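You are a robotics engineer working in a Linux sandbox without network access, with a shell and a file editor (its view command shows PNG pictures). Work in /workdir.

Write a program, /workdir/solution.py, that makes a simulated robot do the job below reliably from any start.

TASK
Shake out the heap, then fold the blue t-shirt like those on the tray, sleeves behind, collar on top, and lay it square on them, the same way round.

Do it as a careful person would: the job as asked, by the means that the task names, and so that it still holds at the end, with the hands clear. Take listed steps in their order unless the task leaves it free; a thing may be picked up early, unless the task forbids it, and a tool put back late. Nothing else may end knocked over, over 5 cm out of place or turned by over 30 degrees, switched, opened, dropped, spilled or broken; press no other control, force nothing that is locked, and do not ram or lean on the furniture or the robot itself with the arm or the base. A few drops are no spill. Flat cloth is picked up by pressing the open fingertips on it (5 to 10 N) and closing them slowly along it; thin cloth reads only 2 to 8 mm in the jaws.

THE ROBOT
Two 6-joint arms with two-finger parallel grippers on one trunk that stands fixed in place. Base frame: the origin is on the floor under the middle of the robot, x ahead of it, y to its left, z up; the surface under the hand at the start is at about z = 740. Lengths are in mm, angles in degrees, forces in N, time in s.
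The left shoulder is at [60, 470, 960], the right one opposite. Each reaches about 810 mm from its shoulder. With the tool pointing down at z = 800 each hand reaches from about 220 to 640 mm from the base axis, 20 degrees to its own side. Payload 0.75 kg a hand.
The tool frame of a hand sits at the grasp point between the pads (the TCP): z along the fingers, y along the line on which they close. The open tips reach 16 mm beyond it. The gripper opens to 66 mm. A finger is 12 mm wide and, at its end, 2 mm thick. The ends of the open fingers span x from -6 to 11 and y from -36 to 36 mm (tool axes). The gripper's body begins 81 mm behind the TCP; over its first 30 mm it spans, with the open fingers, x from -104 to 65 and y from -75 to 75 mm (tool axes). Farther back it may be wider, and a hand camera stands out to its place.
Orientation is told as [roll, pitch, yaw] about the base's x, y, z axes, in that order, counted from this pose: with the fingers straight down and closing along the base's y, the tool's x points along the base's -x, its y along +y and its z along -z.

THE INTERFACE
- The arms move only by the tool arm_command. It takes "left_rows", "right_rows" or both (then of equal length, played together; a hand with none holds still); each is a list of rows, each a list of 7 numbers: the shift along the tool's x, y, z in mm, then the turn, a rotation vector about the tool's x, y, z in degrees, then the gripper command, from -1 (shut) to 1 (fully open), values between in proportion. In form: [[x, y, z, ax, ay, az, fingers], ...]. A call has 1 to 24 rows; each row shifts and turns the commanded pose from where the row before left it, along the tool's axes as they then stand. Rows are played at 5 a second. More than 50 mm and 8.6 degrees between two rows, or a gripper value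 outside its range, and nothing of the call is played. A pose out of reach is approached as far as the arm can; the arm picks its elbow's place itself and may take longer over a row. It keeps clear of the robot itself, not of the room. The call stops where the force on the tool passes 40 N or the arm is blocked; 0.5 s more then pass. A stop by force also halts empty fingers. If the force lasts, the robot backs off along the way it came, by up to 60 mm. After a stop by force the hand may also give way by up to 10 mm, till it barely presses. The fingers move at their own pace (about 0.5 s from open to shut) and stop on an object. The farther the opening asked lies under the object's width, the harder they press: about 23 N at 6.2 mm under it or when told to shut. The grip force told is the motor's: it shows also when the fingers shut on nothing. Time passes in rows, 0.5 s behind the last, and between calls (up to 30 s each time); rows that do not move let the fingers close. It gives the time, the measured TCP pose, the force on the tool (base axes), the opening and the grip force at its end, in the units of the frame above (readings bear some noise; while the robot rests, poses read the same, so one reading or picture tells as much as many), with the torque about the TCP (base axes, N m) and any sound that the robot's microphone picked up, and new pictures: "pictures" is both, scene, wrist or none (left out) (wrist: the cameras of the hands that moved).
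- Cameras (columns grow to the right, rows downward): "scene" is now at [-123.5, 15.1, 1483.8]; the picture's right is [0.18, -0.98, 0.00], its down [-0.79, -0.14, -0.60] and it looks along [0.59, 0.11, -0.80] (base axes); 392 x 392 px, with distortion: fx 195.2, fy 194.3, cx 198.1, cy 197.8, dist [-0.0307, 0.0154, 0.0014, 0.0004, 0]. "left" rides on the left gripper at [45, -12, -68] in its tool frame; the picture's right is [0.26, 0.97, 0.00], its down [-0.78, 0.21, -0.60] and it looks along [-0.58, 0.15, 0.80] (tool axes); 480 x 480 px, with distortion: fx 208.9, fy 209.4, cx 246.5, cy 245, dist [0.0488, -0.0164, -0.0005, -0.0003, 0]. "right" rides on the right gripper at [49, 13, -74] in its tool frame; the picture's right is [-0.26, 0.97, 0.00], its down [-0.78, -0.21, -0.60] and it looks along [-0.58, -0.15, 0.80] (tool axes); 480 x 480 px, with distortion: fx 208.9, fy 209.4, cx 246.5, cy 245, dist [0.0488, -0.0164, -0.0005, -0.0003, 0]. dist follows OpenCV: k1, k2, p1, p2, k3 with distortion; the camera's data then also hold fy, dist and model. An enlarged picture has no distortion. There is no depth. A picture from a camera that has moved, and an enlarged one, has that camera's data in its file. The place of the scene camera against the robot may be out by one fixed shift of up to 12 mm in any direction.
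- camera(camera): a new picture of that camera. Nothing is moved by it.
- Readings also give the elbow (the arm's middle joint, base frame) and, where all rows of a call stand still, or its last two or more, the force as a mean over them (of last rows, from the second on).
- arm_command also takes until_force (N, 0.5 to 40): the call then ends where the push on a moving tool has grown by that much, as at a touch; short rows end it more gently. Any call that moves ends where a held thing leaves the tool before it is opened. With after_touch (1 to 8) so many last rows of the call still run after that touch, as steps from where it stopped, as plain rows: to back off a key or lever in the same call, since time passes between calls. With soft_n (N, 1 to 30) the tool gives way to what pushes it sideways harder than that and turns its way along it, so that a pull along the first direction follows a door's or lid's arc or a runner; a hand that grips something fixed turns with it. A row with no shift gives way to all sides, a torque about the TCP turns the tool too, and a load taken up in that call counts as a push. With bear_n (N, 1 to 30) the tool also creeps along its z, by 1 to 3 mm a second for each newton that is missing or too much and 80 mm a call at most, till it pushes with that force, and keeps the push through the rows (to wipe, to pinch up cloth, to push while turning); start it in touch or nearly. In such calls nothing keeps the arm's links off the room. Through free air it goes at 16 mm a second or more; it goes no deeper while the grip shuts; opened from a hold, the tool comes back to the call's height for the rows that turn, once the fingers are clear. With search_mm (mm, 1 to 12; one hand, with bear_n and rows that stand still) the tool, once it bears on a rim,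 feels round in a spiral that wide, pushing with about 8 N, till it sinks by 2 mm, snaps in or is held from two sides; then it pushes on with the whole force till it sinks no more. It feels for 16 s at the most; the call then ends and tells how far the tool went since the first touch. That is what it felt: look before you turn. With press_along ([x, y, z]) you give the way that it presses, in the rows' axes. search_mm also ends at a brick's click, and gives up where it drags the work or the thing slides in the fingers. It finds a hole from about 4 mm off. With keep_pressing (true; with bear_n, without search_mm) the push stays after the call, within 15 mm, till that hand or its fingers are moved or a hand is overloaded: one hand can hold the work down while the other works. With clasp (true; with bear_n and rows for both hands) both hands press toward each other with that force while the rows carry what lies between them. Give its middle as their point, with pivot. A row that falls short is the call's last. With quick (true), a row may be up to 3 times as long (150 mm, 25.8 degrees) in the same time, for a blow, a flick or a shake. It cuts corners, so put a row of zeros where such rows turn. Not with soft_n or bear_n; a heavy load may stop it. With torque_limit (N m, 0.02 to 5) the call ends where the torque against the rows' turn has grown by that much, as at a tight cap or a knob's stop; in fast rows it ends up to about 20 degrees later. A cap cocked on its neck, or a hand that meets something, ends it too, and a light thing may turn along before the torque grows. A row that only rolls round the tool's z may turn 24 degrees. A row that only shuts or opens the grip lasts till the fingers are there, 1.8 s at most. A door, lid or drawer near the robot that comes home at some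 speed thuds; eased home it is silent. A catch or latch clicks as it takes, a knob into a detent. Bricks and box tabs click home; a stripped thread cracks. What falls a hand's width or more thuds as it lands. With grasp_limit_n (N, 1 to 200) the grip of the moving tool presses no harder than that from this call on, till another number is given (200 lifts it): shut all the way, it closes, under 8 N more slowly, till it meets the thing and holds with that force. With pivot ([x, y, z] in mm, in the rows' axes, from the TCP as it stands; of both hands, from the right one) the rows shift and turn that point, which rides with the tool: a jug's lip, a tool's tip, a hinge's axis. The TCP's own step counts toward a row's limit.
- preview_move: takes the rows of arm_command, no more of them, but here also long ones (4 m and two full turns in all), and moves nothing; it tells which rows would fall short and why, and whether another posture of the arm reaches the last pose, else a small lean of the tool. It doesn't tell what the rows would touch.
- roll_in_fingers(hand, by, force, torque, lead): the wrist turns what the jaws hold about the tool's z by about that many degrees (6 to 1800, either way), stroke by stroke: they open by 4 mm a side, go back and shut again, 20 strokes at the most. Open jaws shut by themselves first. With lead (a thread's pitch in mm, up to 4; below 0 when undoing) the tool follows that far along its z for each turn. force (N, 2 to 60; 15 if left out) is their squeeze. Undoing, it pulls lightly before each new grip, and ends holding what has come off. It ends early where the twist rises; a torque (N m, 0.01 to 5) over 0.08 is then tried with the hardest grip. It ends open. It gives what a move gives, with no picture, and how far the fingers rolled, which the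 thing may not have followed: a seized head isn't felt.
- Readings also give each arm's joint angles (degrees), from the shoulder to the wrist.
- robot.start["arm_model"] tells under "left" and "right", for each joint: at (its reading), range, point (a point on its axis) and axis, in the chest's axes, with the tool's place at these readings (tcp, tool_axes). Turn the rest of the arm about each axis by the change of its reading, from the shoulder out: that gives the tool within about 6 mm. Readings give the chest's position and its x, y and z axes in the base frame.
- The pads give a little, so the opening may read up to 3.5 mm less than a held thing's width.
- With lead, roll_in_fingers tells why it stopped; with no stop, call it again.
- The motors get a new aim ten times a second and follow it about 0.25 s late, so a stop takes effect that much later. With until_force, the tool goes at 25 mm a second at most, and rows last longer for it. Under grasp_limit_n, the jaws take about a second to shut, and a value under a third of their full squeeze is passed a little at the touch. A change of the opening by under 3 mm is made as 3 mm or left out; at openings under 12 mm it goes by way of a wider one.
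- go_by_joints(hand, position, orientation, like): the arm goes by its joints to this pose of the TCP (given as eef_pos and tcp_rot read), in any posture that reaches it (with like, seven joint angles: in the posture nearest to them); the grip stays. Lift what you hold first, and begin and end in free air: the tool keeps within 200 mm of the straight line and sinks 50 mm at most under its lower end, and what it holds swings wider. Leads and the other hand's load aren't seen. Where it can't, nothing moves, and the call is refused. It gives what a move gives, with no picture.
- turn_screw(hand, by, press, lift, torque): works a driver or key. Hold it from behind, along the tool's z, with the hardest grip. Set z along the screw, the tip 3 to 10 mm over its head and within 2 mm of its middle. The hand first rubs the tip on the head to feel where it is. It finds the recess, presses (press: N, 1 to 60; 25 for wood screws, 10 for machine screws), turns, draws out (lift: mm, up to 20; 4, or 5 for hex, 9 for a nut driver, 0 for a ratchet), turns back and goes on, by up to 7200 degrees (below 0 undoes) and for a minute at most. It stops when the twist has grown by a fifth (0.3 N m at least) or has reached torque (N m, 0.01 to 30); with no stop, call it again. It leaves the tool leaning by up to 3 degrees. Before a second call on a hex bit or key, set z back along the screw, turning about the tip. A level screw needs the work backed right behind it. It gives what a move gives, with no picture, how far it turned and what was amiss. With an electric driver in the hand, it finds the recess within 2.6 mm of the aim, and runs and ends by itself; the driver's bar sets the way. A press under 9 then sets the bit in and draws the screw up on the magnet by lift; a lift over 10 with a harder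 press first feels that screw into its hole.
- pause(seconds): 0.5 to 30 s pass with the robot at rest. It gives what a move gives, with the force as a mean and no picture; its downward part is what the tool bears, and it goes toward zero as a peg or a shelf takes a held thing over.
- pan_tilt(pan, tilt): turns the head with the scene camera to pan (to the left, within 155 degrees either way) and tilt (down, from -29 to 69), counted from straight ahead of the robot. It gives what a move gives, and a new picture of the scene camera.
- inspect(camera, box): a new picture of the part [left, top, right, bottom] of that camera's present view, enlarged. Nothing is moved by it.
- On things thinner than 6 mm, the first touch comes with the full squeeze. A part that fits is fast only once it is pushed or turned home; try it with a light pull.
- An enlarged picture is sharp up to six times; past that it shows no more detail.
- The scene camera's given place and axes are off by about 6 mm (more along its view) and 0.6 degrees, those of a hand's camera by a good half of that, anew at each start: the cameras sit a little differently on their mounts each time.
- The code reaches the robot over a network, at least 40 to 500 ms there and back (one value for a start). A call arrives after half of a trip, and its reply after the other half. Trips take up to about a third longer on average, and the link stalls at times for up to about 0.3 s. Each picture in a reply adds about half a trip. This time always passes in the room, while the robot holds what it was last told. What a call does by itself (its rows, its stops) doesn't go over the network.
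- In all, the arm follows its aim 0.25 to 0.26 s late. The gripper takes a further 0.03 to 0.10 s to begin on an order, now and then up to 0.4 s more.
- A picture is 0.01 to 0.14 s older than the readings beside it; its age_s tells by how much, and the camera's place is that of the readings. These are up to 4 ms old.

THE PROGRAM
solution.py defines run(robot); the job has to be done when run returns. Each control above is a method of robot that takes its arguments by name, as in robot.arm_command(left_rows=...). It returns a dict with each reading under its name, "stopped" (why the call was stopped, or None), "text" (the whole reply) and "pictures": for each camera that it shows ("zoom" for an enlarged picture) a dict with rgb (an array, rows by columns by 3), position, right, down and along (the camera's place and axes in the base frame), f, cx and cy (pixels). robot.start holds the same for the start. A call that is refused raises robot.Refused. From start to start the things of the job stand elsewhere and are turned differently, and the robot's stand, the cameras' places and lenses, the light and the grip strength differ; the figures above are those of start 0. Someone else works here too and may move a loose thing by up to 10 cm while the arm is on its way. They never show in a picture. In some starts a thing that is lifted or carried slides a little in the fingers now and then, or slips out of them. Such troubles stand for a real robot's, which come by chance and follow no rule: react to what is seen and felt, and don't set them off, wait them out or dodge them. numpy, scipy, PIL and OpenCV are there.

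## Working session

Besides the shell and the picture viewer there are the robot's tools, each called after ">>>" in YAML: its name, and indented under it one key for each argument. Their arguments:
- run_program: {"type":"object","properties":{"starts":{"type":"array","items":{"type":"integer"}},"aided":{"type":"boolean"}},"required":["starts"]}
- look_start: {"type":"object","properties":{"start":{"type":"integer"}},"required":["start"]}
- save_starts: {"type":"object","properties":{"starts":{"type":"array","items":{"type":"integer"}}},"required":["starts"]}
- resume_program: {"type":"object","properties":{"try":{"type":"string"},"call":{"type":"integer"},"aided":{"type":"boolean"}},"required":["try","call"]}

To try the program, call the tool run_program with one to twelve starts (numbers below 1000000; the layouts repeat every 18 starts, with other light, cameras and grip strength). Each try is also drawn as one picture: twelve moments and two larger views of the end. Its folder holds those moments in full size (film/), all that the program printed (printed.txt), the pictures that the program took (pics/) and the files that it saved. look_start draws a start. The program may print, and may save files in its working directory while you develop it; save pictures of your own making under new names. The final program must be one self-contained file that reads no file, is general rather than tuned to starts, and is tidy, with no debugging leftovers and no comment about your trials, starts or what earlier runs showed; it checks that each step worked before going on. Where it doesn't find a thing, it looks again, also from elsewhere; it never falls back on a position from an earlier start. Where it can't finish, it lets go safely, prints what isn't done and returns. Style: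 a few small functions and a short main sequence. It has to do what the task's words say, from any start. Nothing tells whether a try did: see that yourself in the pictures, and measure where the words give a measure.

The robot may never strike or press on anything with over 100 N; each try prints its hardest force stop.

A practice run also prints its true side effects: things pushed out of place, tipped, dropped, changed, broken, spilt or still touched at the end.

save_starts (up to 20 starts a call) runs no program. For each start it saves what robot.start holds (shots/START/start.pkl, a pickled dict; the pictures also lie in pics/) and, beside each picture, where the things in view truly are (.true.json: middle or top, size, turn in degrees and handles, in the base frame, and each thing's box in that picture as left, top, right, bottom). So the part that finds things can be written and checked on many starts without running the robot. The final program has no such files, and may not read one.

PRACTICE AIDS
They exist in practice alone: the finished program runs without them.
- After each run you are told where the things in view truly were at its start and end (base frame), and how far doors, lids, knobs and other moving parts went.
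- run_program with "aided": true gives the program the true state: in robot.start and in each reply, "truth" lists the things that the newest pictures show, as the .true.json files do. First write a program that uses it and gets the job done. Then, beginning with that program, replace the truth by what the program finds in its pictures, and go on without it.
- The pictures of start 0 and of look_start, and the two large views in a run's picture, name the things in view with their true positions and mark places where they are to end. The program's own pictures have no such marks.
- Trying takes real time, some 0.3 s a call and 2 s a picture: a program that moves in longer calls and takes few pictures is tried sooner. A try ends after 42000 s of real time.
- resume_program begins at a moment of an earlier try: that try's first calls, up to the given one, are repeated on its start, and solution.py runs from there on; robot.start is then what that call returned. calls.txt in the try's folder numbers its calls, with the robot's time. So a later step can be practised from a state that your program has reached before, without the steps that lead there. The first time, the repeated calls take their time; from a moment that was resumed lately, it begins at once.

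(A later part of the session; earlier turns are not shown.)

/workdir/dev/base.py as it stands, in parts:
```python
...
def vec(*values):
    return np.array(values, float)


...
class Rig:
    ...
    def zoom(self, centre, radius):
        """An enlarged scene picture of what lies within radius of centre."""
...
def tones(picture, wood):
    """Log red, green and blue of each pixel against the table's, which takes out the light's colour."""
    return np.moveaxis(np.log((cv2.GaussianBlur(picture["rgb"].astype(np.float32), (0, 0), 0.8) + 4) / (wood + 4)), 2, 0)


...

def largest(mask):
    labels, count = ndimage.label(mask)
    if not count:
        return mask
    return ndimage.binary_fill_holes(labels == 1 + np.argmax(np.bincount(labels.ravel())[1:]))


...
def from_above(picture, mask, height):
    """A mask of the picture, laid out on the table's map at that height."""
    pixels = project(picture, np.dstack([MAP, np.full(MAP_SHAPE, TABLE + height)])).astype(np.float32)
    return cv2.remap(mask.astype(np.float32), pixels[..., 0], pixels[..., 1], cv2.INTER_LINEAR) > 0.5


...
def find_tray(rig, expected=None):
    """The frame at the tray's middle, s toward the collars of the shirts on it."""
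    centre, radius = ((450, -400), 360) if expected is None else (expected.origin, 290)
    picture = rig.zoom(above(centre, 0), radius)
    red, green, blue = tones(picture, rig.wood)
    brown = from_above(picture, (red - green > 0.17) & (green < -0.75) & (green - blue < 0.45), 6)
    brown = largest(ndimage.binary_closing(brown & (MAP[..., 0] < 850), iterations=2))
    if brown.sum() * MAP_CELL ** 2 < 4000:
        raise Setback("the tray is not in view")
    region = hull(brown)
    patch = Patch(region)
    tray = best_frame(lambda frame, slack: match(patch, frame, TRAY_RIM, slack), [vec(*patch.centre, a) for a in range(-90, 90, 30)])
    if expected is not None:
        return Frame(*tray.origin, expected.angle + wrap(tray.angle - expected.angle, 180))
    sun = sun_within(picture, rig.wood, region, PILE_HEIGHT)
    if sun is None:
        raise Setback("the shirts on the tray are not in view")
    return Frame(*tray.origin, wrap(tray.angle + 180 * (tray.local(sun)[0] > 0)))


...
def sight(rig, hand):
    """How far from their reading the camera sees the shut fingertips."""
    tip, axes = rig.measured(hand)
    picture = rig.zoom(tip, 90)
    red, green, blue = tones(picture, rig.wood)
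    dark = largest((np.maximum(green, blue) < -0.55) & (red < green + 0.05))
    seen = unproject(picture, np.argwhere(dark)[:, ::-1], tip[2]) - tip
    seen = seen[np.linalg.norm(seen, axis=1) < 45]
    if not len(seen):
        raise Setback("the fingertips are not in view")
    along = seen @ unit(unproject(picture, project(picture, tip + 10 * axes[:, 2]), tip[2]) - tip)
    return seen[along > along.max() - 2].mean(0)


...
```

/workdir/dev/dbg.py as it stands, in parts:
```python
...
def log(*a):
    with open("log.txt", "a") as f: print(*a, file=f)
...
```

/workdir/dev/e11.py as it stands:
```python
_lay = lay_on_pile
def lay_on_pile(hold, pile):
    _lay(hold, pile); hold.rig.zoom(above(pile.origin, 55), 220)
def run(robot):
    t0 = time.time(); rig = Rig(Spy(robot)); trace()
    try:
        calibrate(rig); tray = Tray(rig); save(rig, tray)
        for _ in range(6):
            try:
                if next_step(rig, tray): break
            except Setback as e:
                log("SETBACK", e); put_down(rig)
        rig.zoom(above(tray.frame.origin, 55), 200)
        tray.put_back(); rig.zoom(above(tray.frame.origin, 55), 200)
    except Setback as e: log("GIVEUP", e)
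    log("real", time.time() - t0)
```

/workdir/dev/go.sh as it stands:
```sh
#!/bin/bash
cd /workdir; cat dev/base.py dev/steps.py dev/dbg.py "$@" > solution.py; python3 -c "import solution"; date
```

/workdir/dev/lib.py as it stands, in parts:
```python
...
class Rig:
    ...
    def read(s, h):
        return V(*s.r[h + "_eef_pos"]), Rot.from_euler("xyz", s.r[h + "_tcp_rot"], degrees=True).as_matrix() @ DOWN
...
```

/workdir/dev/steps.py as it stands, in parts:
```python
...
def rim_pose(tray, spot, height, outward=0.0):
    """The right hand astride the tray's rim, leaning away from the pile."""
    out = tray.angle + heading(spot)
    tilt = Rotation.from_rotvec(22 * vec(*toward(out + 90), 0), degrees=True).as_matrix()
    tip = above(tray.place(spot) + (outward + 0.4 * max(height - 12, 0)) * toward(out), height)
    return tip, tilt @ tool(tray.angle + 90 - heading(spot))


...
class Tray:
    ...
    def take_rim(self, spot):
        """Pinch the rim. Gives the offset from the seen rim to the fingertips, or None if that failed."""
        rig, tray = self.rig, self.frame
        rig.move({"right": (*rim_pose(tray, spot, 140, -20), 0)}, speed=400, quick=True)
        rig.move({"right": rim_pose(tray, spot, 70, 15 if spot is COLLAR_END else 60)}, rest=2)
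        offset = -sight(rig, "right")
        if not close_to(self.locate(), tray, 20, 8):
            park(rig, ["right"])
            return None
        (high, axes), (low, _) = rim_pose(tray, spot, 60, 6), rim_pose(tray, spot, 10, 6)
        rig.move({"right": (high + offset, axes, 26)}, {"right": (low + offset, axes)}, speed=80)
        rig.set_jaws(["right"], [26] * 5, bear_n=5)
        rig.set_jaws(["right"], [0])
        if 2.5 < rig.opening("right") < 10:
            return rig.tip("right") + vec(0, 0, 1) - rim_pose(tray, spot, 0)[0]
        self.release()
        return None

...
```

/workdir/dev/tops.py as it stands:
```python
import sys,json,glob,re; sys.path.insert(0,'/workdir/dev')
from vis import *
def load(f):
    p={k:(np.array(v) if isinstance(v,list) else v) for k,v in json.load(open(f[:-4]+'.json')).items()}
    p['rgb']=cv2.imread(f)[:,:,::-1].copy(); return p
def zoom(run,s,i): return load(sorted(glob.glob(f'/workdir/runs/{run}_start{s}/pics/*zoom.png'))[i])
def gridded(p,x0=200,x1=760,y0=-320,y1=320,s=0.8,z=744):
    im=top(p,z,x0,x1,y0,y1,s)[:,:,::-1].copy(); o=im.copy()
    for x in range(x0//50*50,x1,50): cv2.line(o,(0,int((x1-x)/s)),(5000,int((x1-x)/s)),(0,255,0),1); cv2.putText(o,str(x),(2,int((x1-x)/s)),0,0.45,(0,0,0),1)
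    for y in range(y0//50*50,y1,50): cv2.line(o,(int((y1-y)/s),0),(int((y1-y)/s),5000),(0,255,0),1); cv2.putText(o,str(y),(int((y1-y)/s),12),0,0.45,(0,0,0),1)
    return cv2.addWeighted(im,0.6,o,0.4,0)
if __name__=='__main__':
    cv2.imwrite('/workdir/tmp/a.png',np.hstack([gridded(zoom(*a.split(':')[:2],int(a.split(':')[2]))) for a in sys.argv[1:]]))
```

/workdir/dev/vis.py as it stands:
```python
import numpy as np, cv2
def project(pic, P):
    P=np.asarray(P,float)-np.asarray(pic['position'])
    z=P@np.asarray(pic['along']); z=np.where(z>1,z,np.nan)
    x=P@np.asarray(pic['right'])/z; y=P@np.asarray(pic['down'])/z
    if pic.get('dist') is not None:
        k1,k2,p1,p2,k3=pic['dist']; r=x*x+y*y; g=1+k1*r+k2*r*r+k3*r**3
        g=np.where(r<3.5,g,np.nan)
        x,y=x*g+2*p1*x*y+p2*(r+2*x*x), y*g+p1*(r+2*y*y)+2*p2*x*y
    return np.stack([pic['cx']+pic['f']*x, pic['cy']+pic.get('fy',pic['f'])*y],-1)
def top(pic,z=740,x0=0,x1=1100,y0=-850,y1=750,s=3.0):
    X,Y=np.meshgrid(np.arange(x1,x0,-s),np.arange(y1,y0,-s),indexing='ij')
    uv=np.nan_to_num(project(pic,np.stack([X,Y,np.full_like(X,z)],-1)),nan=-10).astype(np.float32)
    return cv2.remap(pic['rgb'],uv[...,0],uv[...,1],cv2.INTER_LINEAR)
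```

```bash
cd /workdir && ls runs | tail -15 && cat dev/ov.py && cat dev/rims.py && cat dev/fin.py && cat dev/fake.py && python3 dev/ov.py 016 6,17 400 sight
```

```text
014_start8
014_start9
015_start1
015_start11
015_start12
015_start17
015_start2
015_start3
015_start4
015_start6
016_start10
016_start16
016_start17
016_start3
016_start6
"""ov.py run starts size who[,who..] [maxn] -> rows = starts, cols = zooms taken by these callers"""
import sys,cv2,numpy as np,glob,re
run,size=sys.argv[1],int(sys.argv[3]); who=sys.argv[4].split(','); rows=[]
sl=eval('slice('+sys.argv[5]+')') if len(sys.argv)>5 else slice(None)
for s in sys.argv[2].split(','):
    d=f'runs/{run}_start{s}' if ':' not in s else 'runs/%s_start%s'%tuple(s.split(':'))
    fs=sorted(glob.glob(d+'/pics/*zoom.png')); row=[]
    Z=re.findall(r'zoom(\d+) (\S+)(?:.*? open (\S+))?',open(d+'/log.txt').read()); off=len(fs)-len(Z)
    for i,w,o in Z:
        if w in who:
            im=cv2.resize(cv2.imread(fs[int(i)+off]),(size,size),interpolation=cv2.INTER_AREA); cv2.putText(im,f'{s}:{i} {o}',(4,16),0,0.5,(0,255,255),1); row.append(im)
    if row[sl]: rows.append(row[sl])
n=max(map(len,rows)); rows=[np.hstack(r+[r[0]*0]*(n-len(r))) for r in rows]
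per=int(sys.argv[6]) if len(sys.argv)>6 else 1
while len(rows)%per: rows.append(rows[0]*0)
cv2.imwrite('tmp/a.png',np.vstack([np.hstack(rows[i:i+per]) for i in range(0,len(rows),per)]))
import sys,re; sys.path.insert(0,'/workdir/dev')
from base import *
def tip(l):
    p,r=[eval(x) for x in re.findall(r'\[.*?\]',l)[:2]]; A=Rotation.from_euler('xyz',r,degrees=True).as_matrix()@FINGERS_DOWN; return p+16*A[:,2]
for s in sys.argv[2].split(','):
    prev=''; lay=0
    for l in open(f'runs/{sys.argv[1]}_start{s}/log.txt'):
        if 'find_tray own' in l: T=eval(l.split('| tray')[1]); f=Frame(*T[0][0][:2],T[0][1]+90)
        if l.startswith('  find_tray'): F=Frame(*eval(l.split('F')[1]))
        if l.startswith('  sight'): S=vec(*eval(l[7:]))
        if 'STEP lift' in l: lay=1
        if l.startswith('  .'):
            if ' bear r' in prev and ' l [' not in l and 'bear' not in l:
                print(s,lay,f.pose.round(),'fit err',f.local(F.origin).round(),'sight',(S[:2]@f.axes.T).round(),'tip',f.local(tip(prev)[:2]).round(),round(tip(prev)[2]-740),'->',f.local(tip(l)[:2]).round(),round(tip(l)[2]-740),l.split('o=')[1].strip())
            prev=l
"""fin.py run starts [who] [k]: top view of k-th zoom by who in the true pile frame + truth numbers"""
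import sys; sys.path.insert(0,'/workdir/dev')
from base import *
from tops import load
import re,glob
run=sys.argv[1]; who=sys.argv[3] if len(sys.argv)>3 else 'run'; k=int(sys.argv[4]) if len(sys.argv)>4 else 0; ims=[]
for s in sys.argv[2].split(','):
    d=f'runs/{run}_start{s}' if ':' not in s else 'runs/%s_start%s'%tuple(s.split(':'))
    L=open(d+'/log.txt').read(); st=eval(re.search("STATE (.*)",L).group(1)); fs=sorted(glob.glob(d+'/pics/*zoom.png'))
    Z=[l for l in L.split('\n') if re.search(r'zoom\d+ ',l)]; off=len(fs)-len(Z); Z=[l for l in Z if re.search(r'zoom\d+ '+who,l)]
    if not -len(Z)<=k<len(Z): continue
    l=Z[k]; i=int(re.search(r'zoom(\d+)',l).group(1)); p=load(fs[i+off]); p['position']=p['position']-st['shift']
    T=eval(l.split('| tray')[1]); f=Frame(*T[1][0][:2],T[1][1]+90); C=np.array(eval(l.split('| corners')[1].split('|')[0])); O=np.array(eval(l.split('own')[1].split('neck')[0])); N=np.array(eval(l.split('neck')[1].split('open')[0]))
    loc=lambda P: np.c_[f.local(P[:,:2]),P[:,2]-787].round().astype(int).tolist()
    print(s,'corners',sorted(loc(C)),'own',loc(O),'neck',loc(N[None])[0],'top',float(l.split('top')[1].split('|')[0])-787, 'open',l.split('open')[1].split()[0])
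    m=re.findall(r"tray \[\((\[.*?\]).*\n  find_tray F(.*)",L[:L.index(l)]); e=(np.array(eval(m[-1][1]))[:2]-eval(m[-1][0])[:2]) if m else 0
    S,Tt=np.meshgrid(np.arange(165,-165,-1.),np.arange(150,-150,-1.),indexing='ij'); px=project(p,np.dstack([f.place(np.dstack([S,Tt]))+e,S*0+799])).astype(np.float32)
    im=cv2.remap(p['rgb'][:,:,::-1].copy(),px[...,0],px[...,1],cv2.INTER_LINEAR); cv2.rectangle(im,(150-94,165-114),(150+94,165+114),(0,0,255),1)
    for a,b,_ in loc(C): cv2.circle(im,(150-b,165-a),3,(0,255,0),1)
    cv2.putText(im,s,(4,16),0,0.6,(0,255,255),2); ims.append(im)
n=min(6,len(ims))
while len(ims)%n: ims.append(ims[0]*0)
cv2.imwrite('tmp/a.png',np.vstack([np.hstack(ims[i:i+n]) for i in range(0,len(ims),n)]))
"""dry run: replays an earlier run's zooms (by look order) to catch crashes"""
import sys; sys.path.insert(0,'/workdir'); sys.path.insert(0,'/workdir/dev')
import os; os.chdir('/workdir/tmp'); open('log.txt','w')
import solution as S, numpy as np, pickle, json
from tops import zoom, load
from scipy.spatial.transform import Rotation as Ro
run,st=sys.argv[1:3]; looks=[int(i) for i in sys.argv[3].split(',')]
def joints(h,p,A):
    w=p-200*A[:,2]-S.shoulder(h); span=np.linalg.norm(w); az=S.heading(w); rise=np.degrees(np.arcsin(w[2]/span)); sp=np.degrees(np.arccos(min(1,span/606)))
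    F=Ro.from_euler('ZY',[az,-(rise-sp)],degrees=True).as_matrix(); M=F.T@A@S.tool(0,90).T
    a=Ro.from_matrix(M).as_euler('XYX',degrees=True)
    return np.array([az,78.8-rise-sp,2*sp+11.2,*a]),span
class R:
    class Refused(Exception): pass
    def __init__(s):
        s.start=pickle.load(open(f'/workdir/shots/{int(st)%18}/start.pkl','rb')); s.t=0
        s.start['truth']=json.load(open(f'/workdir/shots/5/pics/000_scene.true.json'))['things']
        s.p={h:np.array(s.start[h+'_eef_pos']) for h in S.HANDS}; s.R={h:Ro.from_euler('xyz',s.start[h+'_tcp_rot'],degrees=True).as_matrix()@S.FINGERS_DOWN for h in S.HANDS}; s.o={h:66 for h in S.HANDS}; s.z=0; s.J={}
    def rep(s):
        d=dict(stopped=None,text='',time_s=round(s.t,1),pictures={})
        for h in S.HANDS: d.update({h+'_eef_pos':s.p[h].round().tolist(),h+'_tcp_rot':Ro.from_matrix(s.R[h]@S.FINGERS_DOWN).as_euler('xyz',degrees=True).round(2).tolist(),h+'_opening':s.o[h],h+'_wrist_force':[0,0,0]})
        return d
    def arm_command(s,quick=False,**kw):
        n=len(kw.get('left_rows') or kw['right_rows']); s.t+=n*.2+.7; assert n<=24
        for i in range(n):
            for h in S.HANDS:
                if h+'_rows' in kw:
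                    r=np.array(kw[h+'_rows'][i]); m=3 if quick else 1
                    assert np.linalg.norm(r[:3])<=50*m and np.linalg.norm(r[3:6])<=8.6*m and abs(r[6])<=1,r
                    s.p[h]=s.p[h]+s.R[h]@r[:3]; s.R[h]=s.R[h]@Ro.from_rotvec(r[3:6],degrees=True).as_matrix(); s.o[h]=max(3,33*(r[6]+1))
                    J,span=joints(h,s.p[h],s.R[h]); last=s.J.get(h,J); s.J[h]=J
                    if span>599 or J[1]>68 or J[4]<10 or J[4]>122 or abs(J[3])>80 or abs(J[5])>168 or np.abs(J-last).max()>(40 if quick else 20): S.log('JOINT',h,s.p[h].round(),round(span),J.round(),np.abs(J-last).max().round())
            a,b=(S.balls(s.p[h]+16*s.R[h][:,2],s.R[h]) for h in S.HANDS)
            g=(np.linalg.norm(a[:,None]-b[None],axis=-1)-S.GRIPPER[:,3,None]-S.GRIPPER[:,3]).min()
            if g<12: S.log('CLOSE',round(g),s.p['left'].round(),s.p['right'].round())
            for c in (a,b):
                d=(np.hypot(np.maximum(c[:,0]-S.DECK_X,0),np.maximum(c[:,2]-S.DECK_Z,0))-S.GRIPPER[:,3]).min()
                if d<0: S.log('DECK',round(d),c[-1].round())
        return s.rep()
    def pan_tilt(s,**k): return dict(s.rep(),pictures={'scene':load(f'/workdir/runs/{run}_start{st}/pics/001_scene.png')})
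    def inspect(s,camera,box):
        import inspect as I
        if s.z<2: i=s.z
        elif any(f.function=='look' for f in I.stack()): i=looks.pop(0) if looks else 6
        else: i=0
        s.z+=1; return dict(s.rep(),pictures={'zoom':zoom(run,st,i)})
if len(sys.argv)>4: S.layout=lambda rig:int(sys.argv[4])
STATE={'tray':S.Frame(*eval(sys.argv[5])) if len(sys.argv)>5 else S.Frame(504,-405,11)}
def ft(rig,expected=None): return expected or STATE['tray']
S.find_tray=ft
if hasattr(S,'find_pile'): S.find_pile=lambda rig,tray: tray
sg=S.sight
S.sight=lambda rig,h: sg(rig,h) if rig.robot.r.z<2 else np.zeros(3)
fa=S.from_above
def moved(p,m,h):
    if len(looks)>1 or len(sys.argv[3].split(','))<5: return fa(p,m,h)
    M=S.MAP; S.MAP=S.Frame(285,15,0).place(S.HALF_PLACE.local(M)); r=fa(p,m,h); S.MAP=M; return r
S.from_above=moved
S.run(R())
print(''.join(l[:200] for l in open('log.txt') if not l.startswith(('  .','#'))))
```

View /workdir/tmp/a.png

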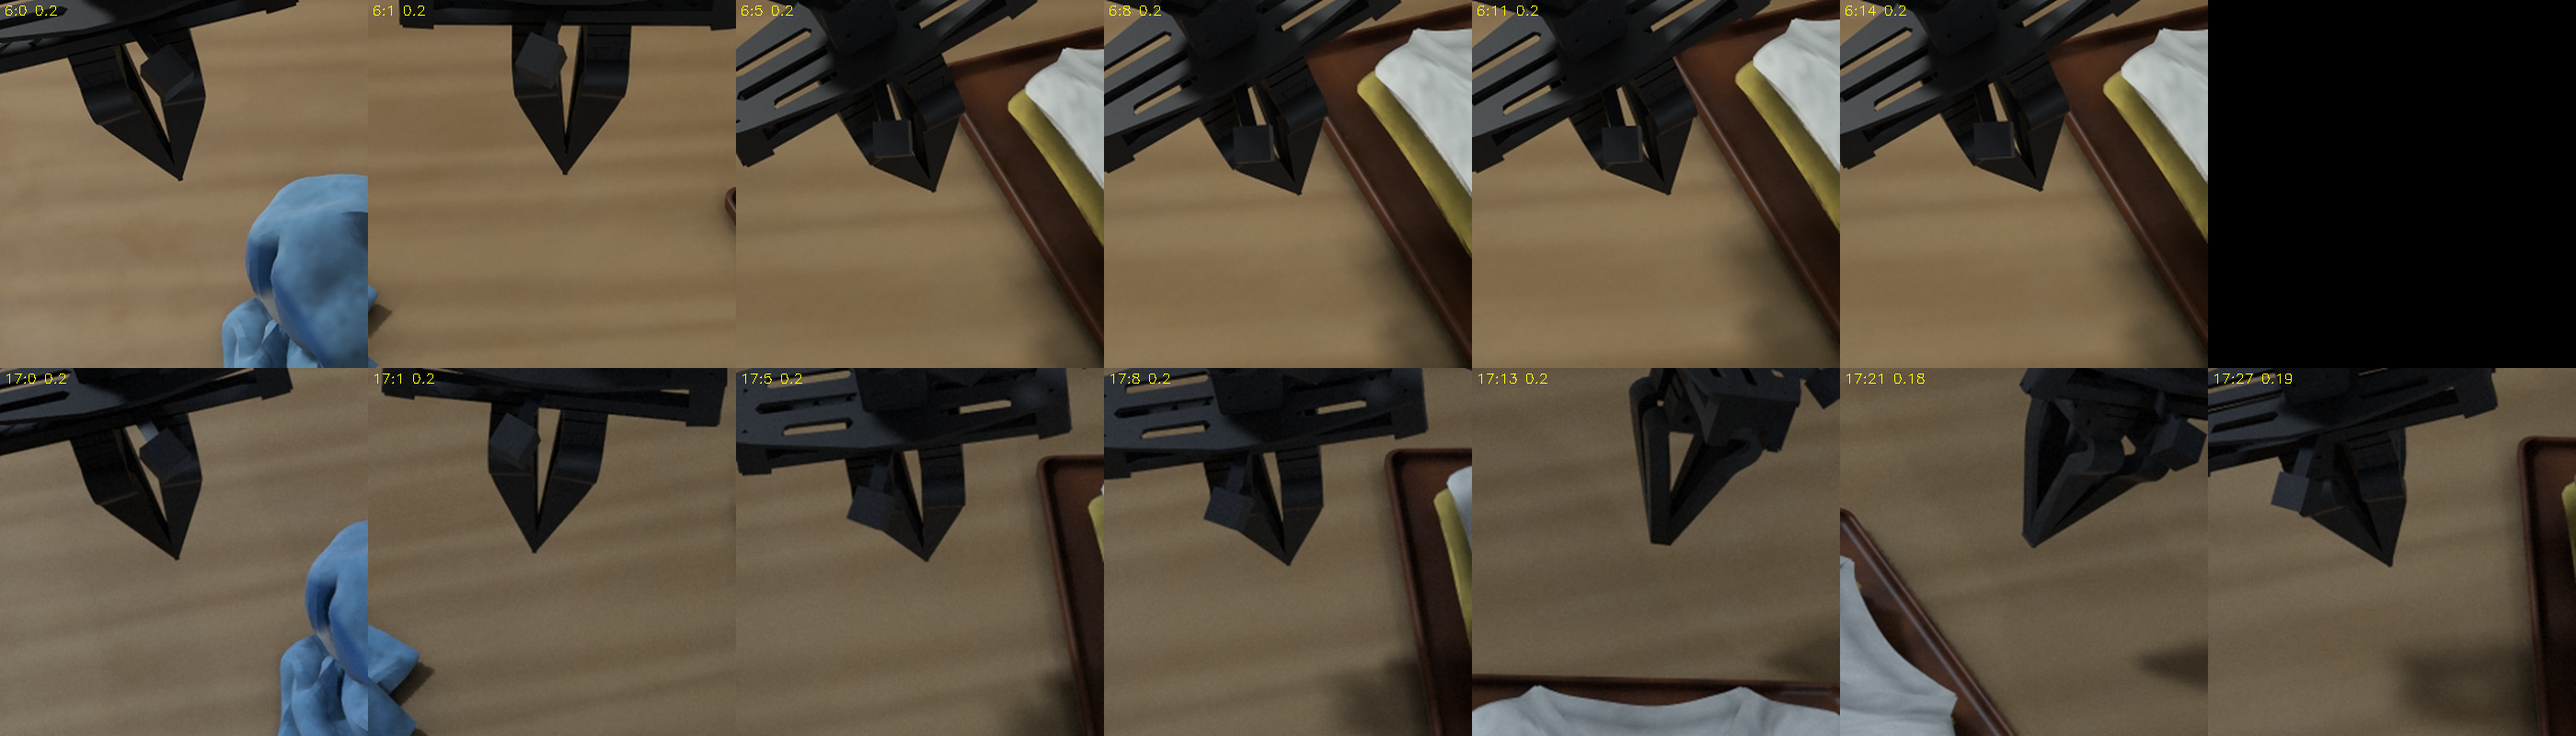

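```bash
cd /workdir && cat dev/tops.py && cat > dev/t_sight.py <<'EOF'
import sys; sys.path.insert(0,'/workdir/dev')
from base import *
from tops import load
import re,glob
ims=[]
for run,s in [a.split(':') for a in sys.argv[1].split(',')]:
    d=f'runs/{run}_start{s}'; L=open(d+'/log.txt').read(); st=eval(re.search("STATE (.*)",L).group(1)); fs=sorted(glob.glob(d+'/pics/*zoom.png'))
    for i in re.findall(r'zoom(\d+) sight',L)[2:6]:
        p=load(fs[int(i)]); red,green,blue=tones(p,vec(*st['wood']))
        dark=(np.maximum(green, blue) < -0.55) & (red < green + 0.05)
        brown=ndimage.binary_dilation(ndimage.binary_opening((red - green > 0.17) & (green < -0.75) & (green - blue < 0.45),iterations=3),iterations=14)
        im=p['rgb'][:,:,::-1].copy(); im[largest(dark)]=(0,0,255); im[largest(dark&~brown)]=(0,255,0)
        ims.append(cv2.resize(im,(300,300)))
while len(ims)%6: ims.append(ims[0]*0)
cv2.imwrite('tmp/a.png',np.vstack([np.hstack(ims[i:i+6]) for i in range(0,len(ims),6)])); print(p['rgb'].shape)
EOF
python3 dev/t_sight.py 016:6,016:17,016:3,016:10,016:16; python3 dev/rims.py 016 6,17,3,10,16
```

```text
import sys,json,glob,re; sys.path.insert(0,'/workdir/dev')
from vis import *
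def load(f):
    p={k:(np.array(v) if isinstance(v,list) else v) for k,v in json.load(open(f[:-4]+'.json')).items()}
    p['rgb']=cv2.imread(f)[:,:,::-1].copy(); return p
def zoom(run,s,i): return load(sorted(glob.glob(f'/workdir/runs/{run}_start{s}/pics/*zoom.png'))[i])
def gridded(p,x0=200,x1=760,y0=-320,y1=320,s=0.8,z=744):
    im=top(p,z,x0,x1,y0,y1,s)[:,:,::-1].copy(); o=im.copy()
    for x in range(x0//50*50,x1,50): cv2.line(o,(0,int((x1-x)/s)),(5000,int((x1-x)/s)),(0,255,0),1); cv2.putText(o,str(x),(2,int((x1-x)/s)),0,0.45,(0,0,0),1)
    for y in range(y0//50*50,y1,50): cv2.line(o,(int((y1-y)/s),0),(int((y1-y)/s),5000),(0,255,0),1); cv2.putText(o,str(y),(int((y1-y)/s),12),0,0.45,(0,0,0),1)
    return cv2.addWeighted(im,0.6,o,0.4,0)
if __name__=='__main__':
    cv2.imwrite('/workdir/tmp/a.png',np.hstack([gridded(zoom(*a.split(':')[:2],int(a.split(':')[2]))) for a in sys.argv[1:]]))
(392, 392, 3)
6 0 [ 504. -405.   11.] fit err [  3. -11.] sight [-27. -35.] tip [ 34. 153.] 5 -> [ 33. 151.] 1 0.0
6 0 [ 504. -405.   11.] fit err [  2. -11.] sight [-14. -32.] tip [ 17. 144.] 5 -> [ 17. 141.] 0 0.0
6 0 [ 504. -405.   11.] fit err [  2. -11.] sight [-21. -39.] tip [ 27. 150.] 5 -> [ 26. 148.] 0 0.0
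6 0 [ 504. -405.   11.] fit err [  2. -11.] sight [-16. -34.] tip [ 20. 143.] 5 -> [ 20. 142.] 0 0.0
17 0 [ 550. -413.   -8.] fit err [ 9. -4.] sight [-4. -1.] tip [ 10. 122.] 10 -> [ 12. 116.] 4 0.0
17 0 [ 548. -425.   -8.] fit err [10. -4.] sight [-7.  0.] tip [ 14. 110.] 7 -> [ 14. 108.] 6 6.3
17 0 [ 425. -390.  -11.] fit err [ 9. -4.] sight [11. -4.] tip [137.  -7.] 5 -> [137.  -6.] 4 6.3
17 1 [ 476. -192.  -77.] fit err [4. 6.] sight [10.  5.] tip [133.   0.] 3 -> [130.   1.] 2 6.5
17 1 [ 445. -386.  -12.] fit err [ 7. -5.] sight [-6. -1.] tip [ 10. 119.] 7 -> [ 10. 118.] 6 6.1
3 0 [ 443. -434.   23.] fit err [11. -0.] sight [5. 2.] tip [144.   6.] 4 -> [144.   5.] 4 5.6
3 1 [ 462. -199.  -71.] fit err [2. 8.] sight [3. 4.] tip [141.   5.] 3 -> [138.   6.] 2 6.3
3 1 [ 425. -443.   22.] fit err [10.  0.] sight [5. 2.] tip [142.   8.] 6 -> [143.   7.] 5 6.3
10 0 [ 469. -444.  -10.] fit err [ -0. -10.] sight [  5. -11.] tip [133.   6.] 3 -> [134.   6.] 5 5.0
10 1 [ 470. -188.  -72.] fit err [ 7. -1.] sight [  1. -14.] tip [143.  10.] 9 -> [140.  10.] 9 6.3
16 0 [ 436. -367.   24.] fit err [ 1. -3.] sight [ 2. -6.] tip [140.   7.] 2 -> [140.   7.] 3 5.5
16 0 [ 458. -177.  -66.] fit err [1. 3.] sight [ 7. -1.] tip [135.   0.] 2 -> [133.   1.] 1 6.7
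16 1 [ 477. -208.  -74.] fit err [2. 1.] sight [ 6. -1.] tip [131.  -0.] 3 -> [130.   0.] 1 7.0
```

View /workdir/tmp/a.png

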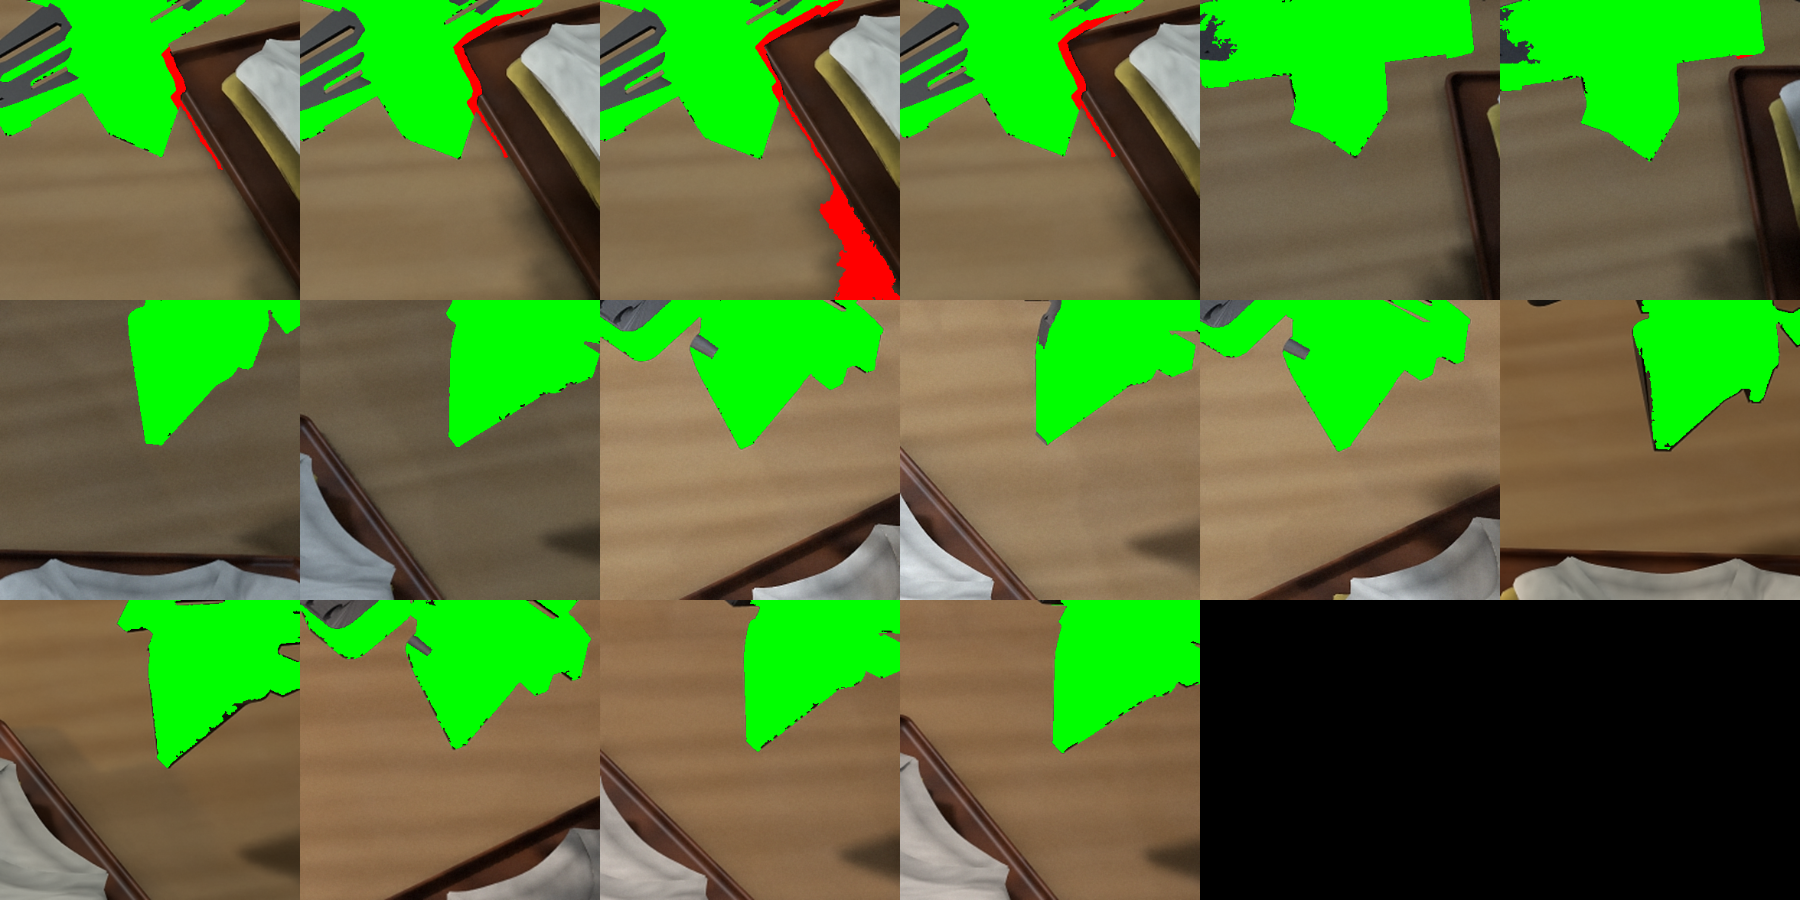

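```bash
cd /workdir && python3 - <<'EOF'
s=open('dev/base.py').read()
s=s.replace('''def largest(mask):''','''def dark_brown(picture, wood):
    red, green, blue = tones(picture, wood)
    return (red - green > 0.17) & (green < -0.75) & (green - blue < 0.45)


def largest(mask):''')
s=s.replace('''    red, green, blue = tones(picture, rig.wood)
    brown = from_above(picture, (red - green > 0.17) & (green < -0.75) & (green - blue < 0.45), 6)
''','''    brown = from_above(picture, dark_brown(picture, rig.wood), 6)
''')
s=s.replace('''    dark = largest((np.maximum(green, blue) < -0.55) & (red < green + 0.05))
''','''    by_tray = ndimage.binary_dilation(ndimage.binary_opening(dark_brown(picture, rig.wood), iterations=4), iterations=14)
    dark = largest((np.maximum(green, blue) < -0.55) & (red < green + 0.05) & ~by_tray)
''')
s=s.replace("seen, axis=1) < 45]","seen, axis=1) < 40]")
open('dev/base.py','w').write(s)
s=open('dev/steps.py').read()
s=s.replace("rim_pose(tray, spot, 60, 6), rim_pose(tray, spot, 10, 6)","rim_pose(tray, spot, 60, 3), rim_pose(tray, spot, 10, 3)")
open('dev/steps.py','w').write(s)
EOF
grep -h "sight \[" runs/01[456]*/log.txt | awk '{print}' | python3 -c "
import sys,numpy as np
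a=np.array([eval(l.split('sight')[1]) for l in sys.stdin]); print(np.sort(np.linalg.norm(a,axis=1)).round()[-12:])"; dev/go.sh dev/e11.py
```

```text
[17. 17. 17. 17. 18. 20. 21. 22. 35. 37. 44. 45.]
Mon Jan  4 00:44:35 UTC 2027
```

>>> run_program:
  starts: [0,2,3,5,6,7,8,9,10,13,14,17]
  aided: true

```text
start 0: the program ran to its end; ended at 6 s after 6 calls; force stops 0; side effects: none; picture: runs/017_start0/film.png
truly, at the start (base frame, mm): blue t-shirt middle [459.0, 52.0, 774.0], its own corners (two of the hem, then the upper outer ends) [[384.0, 78.0, 741.0], [453.0, 58.0, 741.0], [461.0, -58.0, 741.0], [442.0, 143.0, 741.0]], the middle of its top edge [529.0, -6.0, 748.0], 20% lying open
truly, at the end (base frame, mm): blue t-shirt middle [459.0, 52.0, 774.0], its own corners (two of the hem, then the upper outer ends) [[384.0, 78.0, 741.0], [453.0, 58.0, 741.0], [461.0, -58.0, 741.0], [442.0, 143.0, 741.0]], the middle of its top edge [529.0, -6.0, 748.0], 20% lying open; folded white t-shirt middle [306.0, -467.0, 776.0], turned -101.0 degrees; folded yellow t-shirt middle [316.0, -470.0, 755.0], turned -103.0 degrees; linen tray middle [312.0, -463.0, 746.0], turned -102.0 degrees

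start 2: the program ran to its end; ended at 248 s after 126 calls; force stops 0; side effects: none; picture: runs/017_start2/film.png
truly, at the start (base frame, mm): blue t-shirt middle [443.0, -104.0, 774.0], its own corners (two of the hem, then the upper outer ends) [[363.0, -98.0, 741.0], [435.0, -100.0, 741.0], [472.0, -210.0, 741.0], [402.0, -20.0, 741.0]], the middle of its top edge [525.0, -143.0, 748.0], 20% lying open
truly, at the end (base frame, mm): blue t-shirt middle [378.0, 55.0, 749.0], its own corners (two of the hem, then the upper outer ends) [[588.0, 107.0, 750.0], [422.0, 219.0, 743.0], [405.0, 157.0, 741.0], [403.0, -173.0, 750.0]], the middle of its top edge [362.0, -55.0, 742.0], 49% lying open; folded white t-shirt middle [353.0, -553.0, 776.0], turned -79.0 degrees; folded yellow t-shirt middle [363.0, -542.0, 755.0], turned -81.0 degrees; linen tray middle [357.0, -547.0, 746.0], turned -80.0 degrees

start 3: the program ran to its end; ended at 174 s after 116 calls; force stops 0; side effects: none; picture: runs/017_start3/film.png
truly, at the start (base frame, mm): blue t-shirt middle [464.0, 125.0, 774.0], its own corners (two of the hem, then the upper outer ends) [[386.0, 106.0, 741.0], [455.0, 127.0, 741.0], [526.0, 35.0, 741.0], [398.0, 192.0, 741.0]], the middle of its top edge [554.0, 115.0, 748.0], 20% lying open; folded white t-shirt middle [441.0, -440.0, 776.0], turned -65.0 degrees; folded yellow t-shirt middle [448.0, -433.0, 755.0], turned -68.0 degrees; linen tray middle [443.0, -434.0, 746.0], turned -67.0 degrees
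truly, at the end (base frame, mm): blue t-shirt middle [378.0, -442.0, 795.0], its own corners (two of the hem, then the upper outer ends) [[396.0, -470.0, 789.0], [334.0, -425.0, 806.0], [416.0, -391.0, 800.0], [434.0, -454.0, 795.0]], the middle of its top edge [518.0, -396.0, 788.0], 32% lying open; folded white t-shirt middle [441.0, -436.0, 776.0], turned -67.0 degrees; folded yellow t-shirt middle [449.0, -429.0, 755.0], turned -69.0 degrees; linen tray middle [444.0, -431.0, 746.0], turned -67.0 degrees

start 5: the program ran to its end; ended at 176 s after 115 calls; force stops 0; side effects: none; picture: runs/017_start5/film.png
truly, at the start (base frame, mm): blue t-shirt middle [372.0, 30.0, 774.0], its own corners (two of the hem, then the upper outer ends) [[293.0, 18.0, 741.0], [364.0, 33.0, 741.0], [427.0, -65.0, 741.0], [313.0, 103.0, 741.0]], the middle of its top edge [461.0, 13.0, 748.0], 20% lying open; folded white t-shirt middle [395.0, -456.0, 776.0], turned -77.0 degrees; folded yellow t-shirt middle [406.0, -443.0, 755.0], turned -80.0 degrees; linen tray middle [399.0, -450.0, 746.0], turned -79.0 degrees
truly, at the end (base frame, mm): blue t-shirt middle [377.0, -451.0, 797.0], its own corners (two of the hem, then the upper outer ends) [[452.0, -391.0, 788.0], [467.0, -465.0, 794.0], [392.0, -404.0, 797.0], [383.0, -434.0, 796.0]], the middle of its top edge [492.0, -441.0, 788.0], 31% lying open; folded white t-shirt middle [398.0, -454.0, 776.0], turned -78.0 degrees; folded yellow t-shirt middle [408.0, -442.0, 755.0], turned -80.0 degrees; linen tray middle [402.0, -449.0, 746.0], turned -79.0 degrees

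start 6: the program ran to its end; ended at 201 s after 141 calls; force stops 0; side effects: tee tray was pushed out of place; picture: runs/017_start6/film.png
truly, at the start (base frame, mm): blue t-shirt middle [496.0, 59.0, 774.0], its own corners (two of the hem, then the upper outer ends) [[418.0, 42.0, 741.0], [487.0, 62.0, 741.0], [555.0, -33.0, 741.0], [433.0, 128.0, 741.0]], the middle of its top edge [586.0, 47.0, 748.0], 20% lying open; folded white t-shirt middle [500.0, -411.0, 776.0], turned -78.0 degrees; folded yellow t-shirt middle [511.0, -399.0, 755.0], turned -81.0 degrees; linen tray middle [504.0, -405.0, 746.0], turned -79.0 degrees
truly, at the end (base frame, mm): blue t-shirt middle [433.0, -111.0, 800.0], its own corners (two of the hem, then the upper outer ends) [[496.0, -175.0, 788.0], [417.0, -198.0, 794.0], [464.0, -122.0, 804.0], [446.0, -153.0, 787.0]], the middle of its top edge [473.0, -217.0, 788.0], 31% lying open; folded yellow t-shirt middle [446.0, -143.0, 755.0], turned -159.0 degrees; linen tray middle [446.0, -137.0, 746.0], turned -158.0 degrees; folded white t-shirt middle [441.0, -136.0, 776.0], turned -156.0 degrees

start 7: the program ran to its end; ended at 169 s after 101 calls; force stops 0; side effects: none; picture: runs/017_start7/film.png
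truly, at the start (base frame, mm): blue t-shirt middle [368.0, 77.0, 774.0], its own corners (two of the hem, then the upper outer ends) [[288.0, 75.0, 741.0], [360.0, 81.0, 741.0], [409.0, -25.0, 741.0], [318.0, 157.0, 741.0]], the middle of its top edge [454.0, 48.0, 748.0], 20% lying open
truly, at the end (base frame, mm): blue t-shirt middle [360.0, -471.0, 801.0], its own corners (two of the hem, then the upper outer ends) [[437.0, -453.0, 801.0], [440.0, -496.0, 794.0], [393.0, -427.0, 801.0], [389.0, -476.0, 788.0]], the middle of its top edge [480.0, -455.0, 788.0], 28% lying open; folded white t-shirt middle [387.0, -468.0, 776.0], turned -82.0 degrees; folded yellow t-shirt middle [396.0, -463.0, 755.0], turned -85.0 degrees; linen tray middle [391.0, -463.0, 746.0], turned -84.0 degrees

start 8: the program ran to its end; ended at 195 s after 103 calls; force stops 0; side effects: tee pile was pushed out of place; tee tray was pushed out of place; tee pile was pushed out of place; picture: runs/017_start8/film.png
truly, at the start (base frame, mm): blue t-shirt middle [412.0, 107.0, 774.0], its own corners (two of the hem, then the upper outer ends) [[345.0, 62.0, 741.0], [403.0, 106.0, 741.0], [501.0, 43.0, 741.0], [327.0, 148.0, 741.0]], the middle of its top edge [500.0, 128.0, 748.0], 20% lying open
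truly, at the end (base frame, mm): blue t-shirt middle [397.0, -130.0, 796.0], its own corners (two of the hem, then the upper outer ends) [[448.0, -189.0, 791.0], [411.0, -220.0, 803.0], [433.0, -138.0, 805.0], [404.0, -152.0, 799.0]], the middle of its top edge [449.0, -224.0, 793.0], 28% lying open; folded yellow t-shirt middle [441.0, -256.0, 762.0], turned -142.0 degrees; folded white t-shirt middle [425.0, -192.0, 780.0], turned -146.0 degrees

start 9: the program ran to its end; ended at 145 s after 85 calls; force stops 0; side effects: tee tray was pushed out of place; picture: runs/017_start9/film.png
truly, at the start (base frame, mm): blue t-shirt middle [386.0, -59.0, 774.0], its own corners (two of the hem, then the upper outer ends) [[306.0, -57.0, 741.0], [378.0, -55.0, 741.0], [422.0, -163.0, 741.0], [341.0, 23.0, 741.0]], the middle of its top edge [470.0, -93.0, 748.0], 20% lying open; folded white t-shirt middle [351.0, -532.0, 776.0], turned -71.0 degrees; folded yellow t-shirt middle [360.0, -521.0, 755.0], turned -73.0 degrees; linen tray middle [355.0, -526.0, 746.0], turned -72.0 degrees
truly, at the end (base frame, mm): blue t-shirt middle [446.0, -157.0, 799.0], its own corners (two of the hem, then the upper outer ends) [[418.0, -97.0, 787.0], [453.0, -68.0, 773.0], [512.0, -180.0, 811.0], [467.0, -215.0, 796.0]], the middle of its top edge [489.0, -288.0, 788.0], 32% lying open; folded white t-shirt middle [459.0, -194.0, 776.0], turned -160.0 degrees; folded yellow t-shirt middle [469.0, -202.0, 755.0], turned -162.0 degrees; linen tray middle [465.0, -197.0, 746.0], turned -161.0 degrees

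start 10: the program ran to its end; ended at 166 s after 102 calls; force stops 0; side effects: none; picture: runs/017_start10/film.png
truly, at the start (base frame, mm): blue t-shirt middle [455.0, 83.0, 774.0], its own corners (two of the hem, then the upper outer ends) [[379.0, 60.0, 741.0], [447.0, 85.0, 741.0], [523.0, -3.0, 741.0], [386.0, 146.0, 741.0]], the middle of its top edge [546.0, 79.0, 748.0], 20% lying open; folded white t-shirt middle [463.0, -448.0, 776.0], turned -98.0 degrees; folded yellow t-shirt middle [473.0, -448.0, 755.0], turned -101.0 degrees; linen tray middle [469.0, -444.0, 746.0], turned -100.0 degrees
truly, at the end (base frame, mm): blue t-shirt middle [440.0, -460.0, 801.0], its own corners (two of the hem, then the upper outer ends) [[507.0, -473.0, 788.0], [500.0, -506.0, 796.0], [487.0, -430.0, 809.0], [447.0, -469.0, 793.0]], the middle of its top edge [555.0, -470.0, 788.0], 28% lying open; folded white t-shirt middle [464.0, -462.0, 776.0], turned -96.0 degrees; folded yellow t-shirt middle [474.0, -463.0, 755.0], turned -98.0 degrees; linen tray middle [472.0, -458.0, 746.0], turned -97.0 degrees

start 13: the program ran to its end; ended at 188 s after 119 calls; force stops 0; side effects: none; picture: runs/017_start13/film.png
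truly, at the start (base frame, mm): blue t-shirt middle [383.0, 5.0, 774.0], its own corners (two of the hem, then the upper outer ends) [[305.0, -15.0, 741.0], [374.0, 7.0, 741.0], [447.0, -84.0, 741.0], [316.0, 71.0, 741.0]], the middle of its top edge [473.0, -3.0, 748.0], 20% lying open; folded white t-shirt middle [401.0, -447.0, 776.0], turned -107.0 degrees; folded yellow t-shirt middle [410.0, -444.0, 755.0], turned -109.0 degrees; linen tray middle [407.0, -444.0, 746.0], turned -108.0 degrees
truly, at the end (base frame, mm): blue t-shirt middle [392.0, -448.0, 797.0], its own corners (two of the hem, then the upper outer ends) [[465.0, -439.0, 795.0], [449.0, -519.0, 794.0], [430.0, -415.0, 798.0], [403.0, -453.0, 790.0]], the middle of its top edge [503.0, -503.0, 788.0], 32% lying open; folded white t-shirt middle [408.0, -461.0, 776.0], turned -108.0 degrees; folded yellow t-shirt middle [418.0, -457.0, 755.0], turned -111.0 degrees; linen tray middle [415.0, -459.0, 746.0], turned -109.0 degrees

start 14: the program ran to its end; ended at 234 s after 131 calls; force stops 0; side effects: tee tray was pushed out of place; picture: runs/017_start14/film.png
truly, at the start (base frame, mm): blue t-shirt middle [406.0, 88.0, 774.0], its own corners (two of the hem, then the upper outer ends) [[326.0, 77.0, 741.0], [397.0, 91.0, 741.0], [458.0, -8.0, 741.0], [348.0, 162.0, 741.0]], the middle of its top edge [494.0, 69.0, 748.0], 20% lying open; folded white t-shirt middle [355.0, -390.0, 776.0], turned -73.0 degrees; folded yellow t-shirt middle [364.0, -377.0, 755.0], turned -75.0 degrees; linen tray middle [358.0, -384.0, 746.0], turned -74.0 degrees
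truly, at the end (base frame, mm): blue t-shirt middle [308.0, -462.0, 798.0], its own corners (two of the hem, then the upper outer ends) [[326.0, -474.0, 793.0], [304.0, -410.0, 797.0], [344.0, -416.0, 797.0], [348.0, -474.0, 793.0]], the middle of its top edge [447.0, -437.0, 788.0], 32% lying open; folded white t-shirt middle [356.0, -466.0, 776.0], turned -70.0 degrees; folded yellow t-shirt middle [365.0, -455.0, 755.0], turned -73.0 degrees; linen tray middle [357.0, -461.0, 746.0], turned -71.0 degrees

start 17: the program ran to its end; ended at 198 s after 141 calls; force stops 0; side effects: none; picture: runs/017_start17/film.png
truly, at the start (base frame, mm): blue t-shirt middle [518.0, 25.0, 774.0], its own corners (two of the hem, then the upper outer ends) [[439.0, 12.0, 741.0], [510.0, 28.0, 741.0], [573.0, -70.0, 741.0], [459.0, 97.0, 741.0]], the middle of its top edge [607.0, 8.0, 748.0], 20% lying open
truly, at the end (base frame, mm): blue t-shirt middle [529.0, -402.0, 798.0], its own corners (two of the hem, then the upper outer ends) [[602.0, -382.0, 788.0], [589.0, -473.0, 794.0], [563.0, -370.0, 801.0], [531.0, -402.0, 795.0]], the middle of its top edge [649.0, -426.0, 788.0], 31% lying open; folded white t-shirt middle [549.0, -413.0, 776.0], turned -97.0 degrees; folded yellow t-shirt middle [558.0, -412.0, 755.0], turned -100.0 degrees; linen tray middle [553.0, -408.0, 746.0], turned -98.0 degrees
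```

```bash
cd /workdir && for s in 0 2 3 5 6 7 8 9 10 13 14 17; do echo -n "$s: "; grep -E "^(STEP|SETBACK|GIVEUP|real)" runs/017_start$s/log.txt | awk '{ if ($1=="STEP") printf "%s@%s ", $2,$4; else printf "[%s] ", $0}'; echo; done; python3 dev/fin.py 017 0,2,3,5,6,7,8,9,10,13,14,17
```

```text
0: [GIVEUP the shirts on the tray are not in view] [real 6.874613523483276] 
2: lay_by_corners@7 lay_by_hem@24 fold_in_half@36 fold_onto_pile@48 lift_by_side@67 [SETBACK a move was cut short (stopped in row 2 (left hand): the held thing left the tool; the commanded pose is now the measured one)] put_down@71 lay_by_corners@97 [SETBACK a move was cut short (stopped in row 9 (right hand): the held thing left the tool; the commanded pose is now the measured one)] put_down@103 lay_by_corners@111 [real 2563.847563266754] 
3: lay_by_corners@7 lay_by_hem@26 fold_in_half@38 fold_onto_pile@50 lift_by_side@69 lay_on_pile@74 [real 1986.684569120407] 
5: lay_by_corners@7 lay_by_hem@25 fold_in_half@37 fold_onto_pile@49 lift_by_side@66 lay_on_pile@71 [real 2072.541332244873] 
6: lay_by_corners@7 lay_by_hem@26 fold_in_half@38 fold_onto_pile@50 lift_by_side@85 lay_on_pile@90 [GIVEUP a move was cut short (stopped in row 2 (right hand): the held thing left the tool; the commanded pose is now the measured one)] [real 1922.8951828479767] 
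7: lay_by_corners@7 lay_by_hem@24 fold_in_half@36 fold_onto_pile@48 lift_by_side@67 lay_on_pile@72 [real 2096.7856652736664] 
8: lay_by_corners@7 lay_by_hem@25 fold_in_half@37 fold_onto_pile@49 lift_by_side@66 lay_on_pile@71 [GIVEUP the tray is not in view] [real 2093.206483602524] 
9: lay_by_corners@7 lay_by_hem@25 fold_in_half@37 fold_onto_pile@49 lift_by_side@66 lay_on_pile@71 [GIVEUP the tray is not in view] [real 1870.9884929656982] 
10: lay_by_corners@7 lay_by_hem@25 fold_in_half@37 fold_onto_pile@49 lift_by_side@68 lay_on_pile@73 [real 2073.9627232551575] 
13: lay_by_corners@7 lay_by_hem@25 fold_in_half@37 fold_onto_pile@49 lift_by_side@68 lay_on_pile@73 [real 2109.5119552612305] 
14: lay_by_corners@7 lay_by_hem@25 fold_in_half@37 fold_onto_pile@49 lift_by_side@87 lay_on_pile@92 [GIVEUP a move was cut short (out of reach)] [real 2139.9697308540344] 
17: lay_by_corners@7 lay_by_hem@24 fold_in_half@36 fold_onto_pile@48 lift_by_side@79 lay_on_pile@84 [real 2134.1884183883667] Traceback (most recent call last):
  File "/workdir/dev/fin.py", line 9, in <module>
    L=open(d+'/log.txt').read(); st=eval(re.search("STATE (.*)",L).group(1)); fs=sorted(glob.glob(d+'/pics/*zoom.png'))
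                                         ^^^^^^^^^^^^^^^^^^^^^^^^^^^^^^^
AttributeError: 'NoneType' object has no attribute 'group'
```

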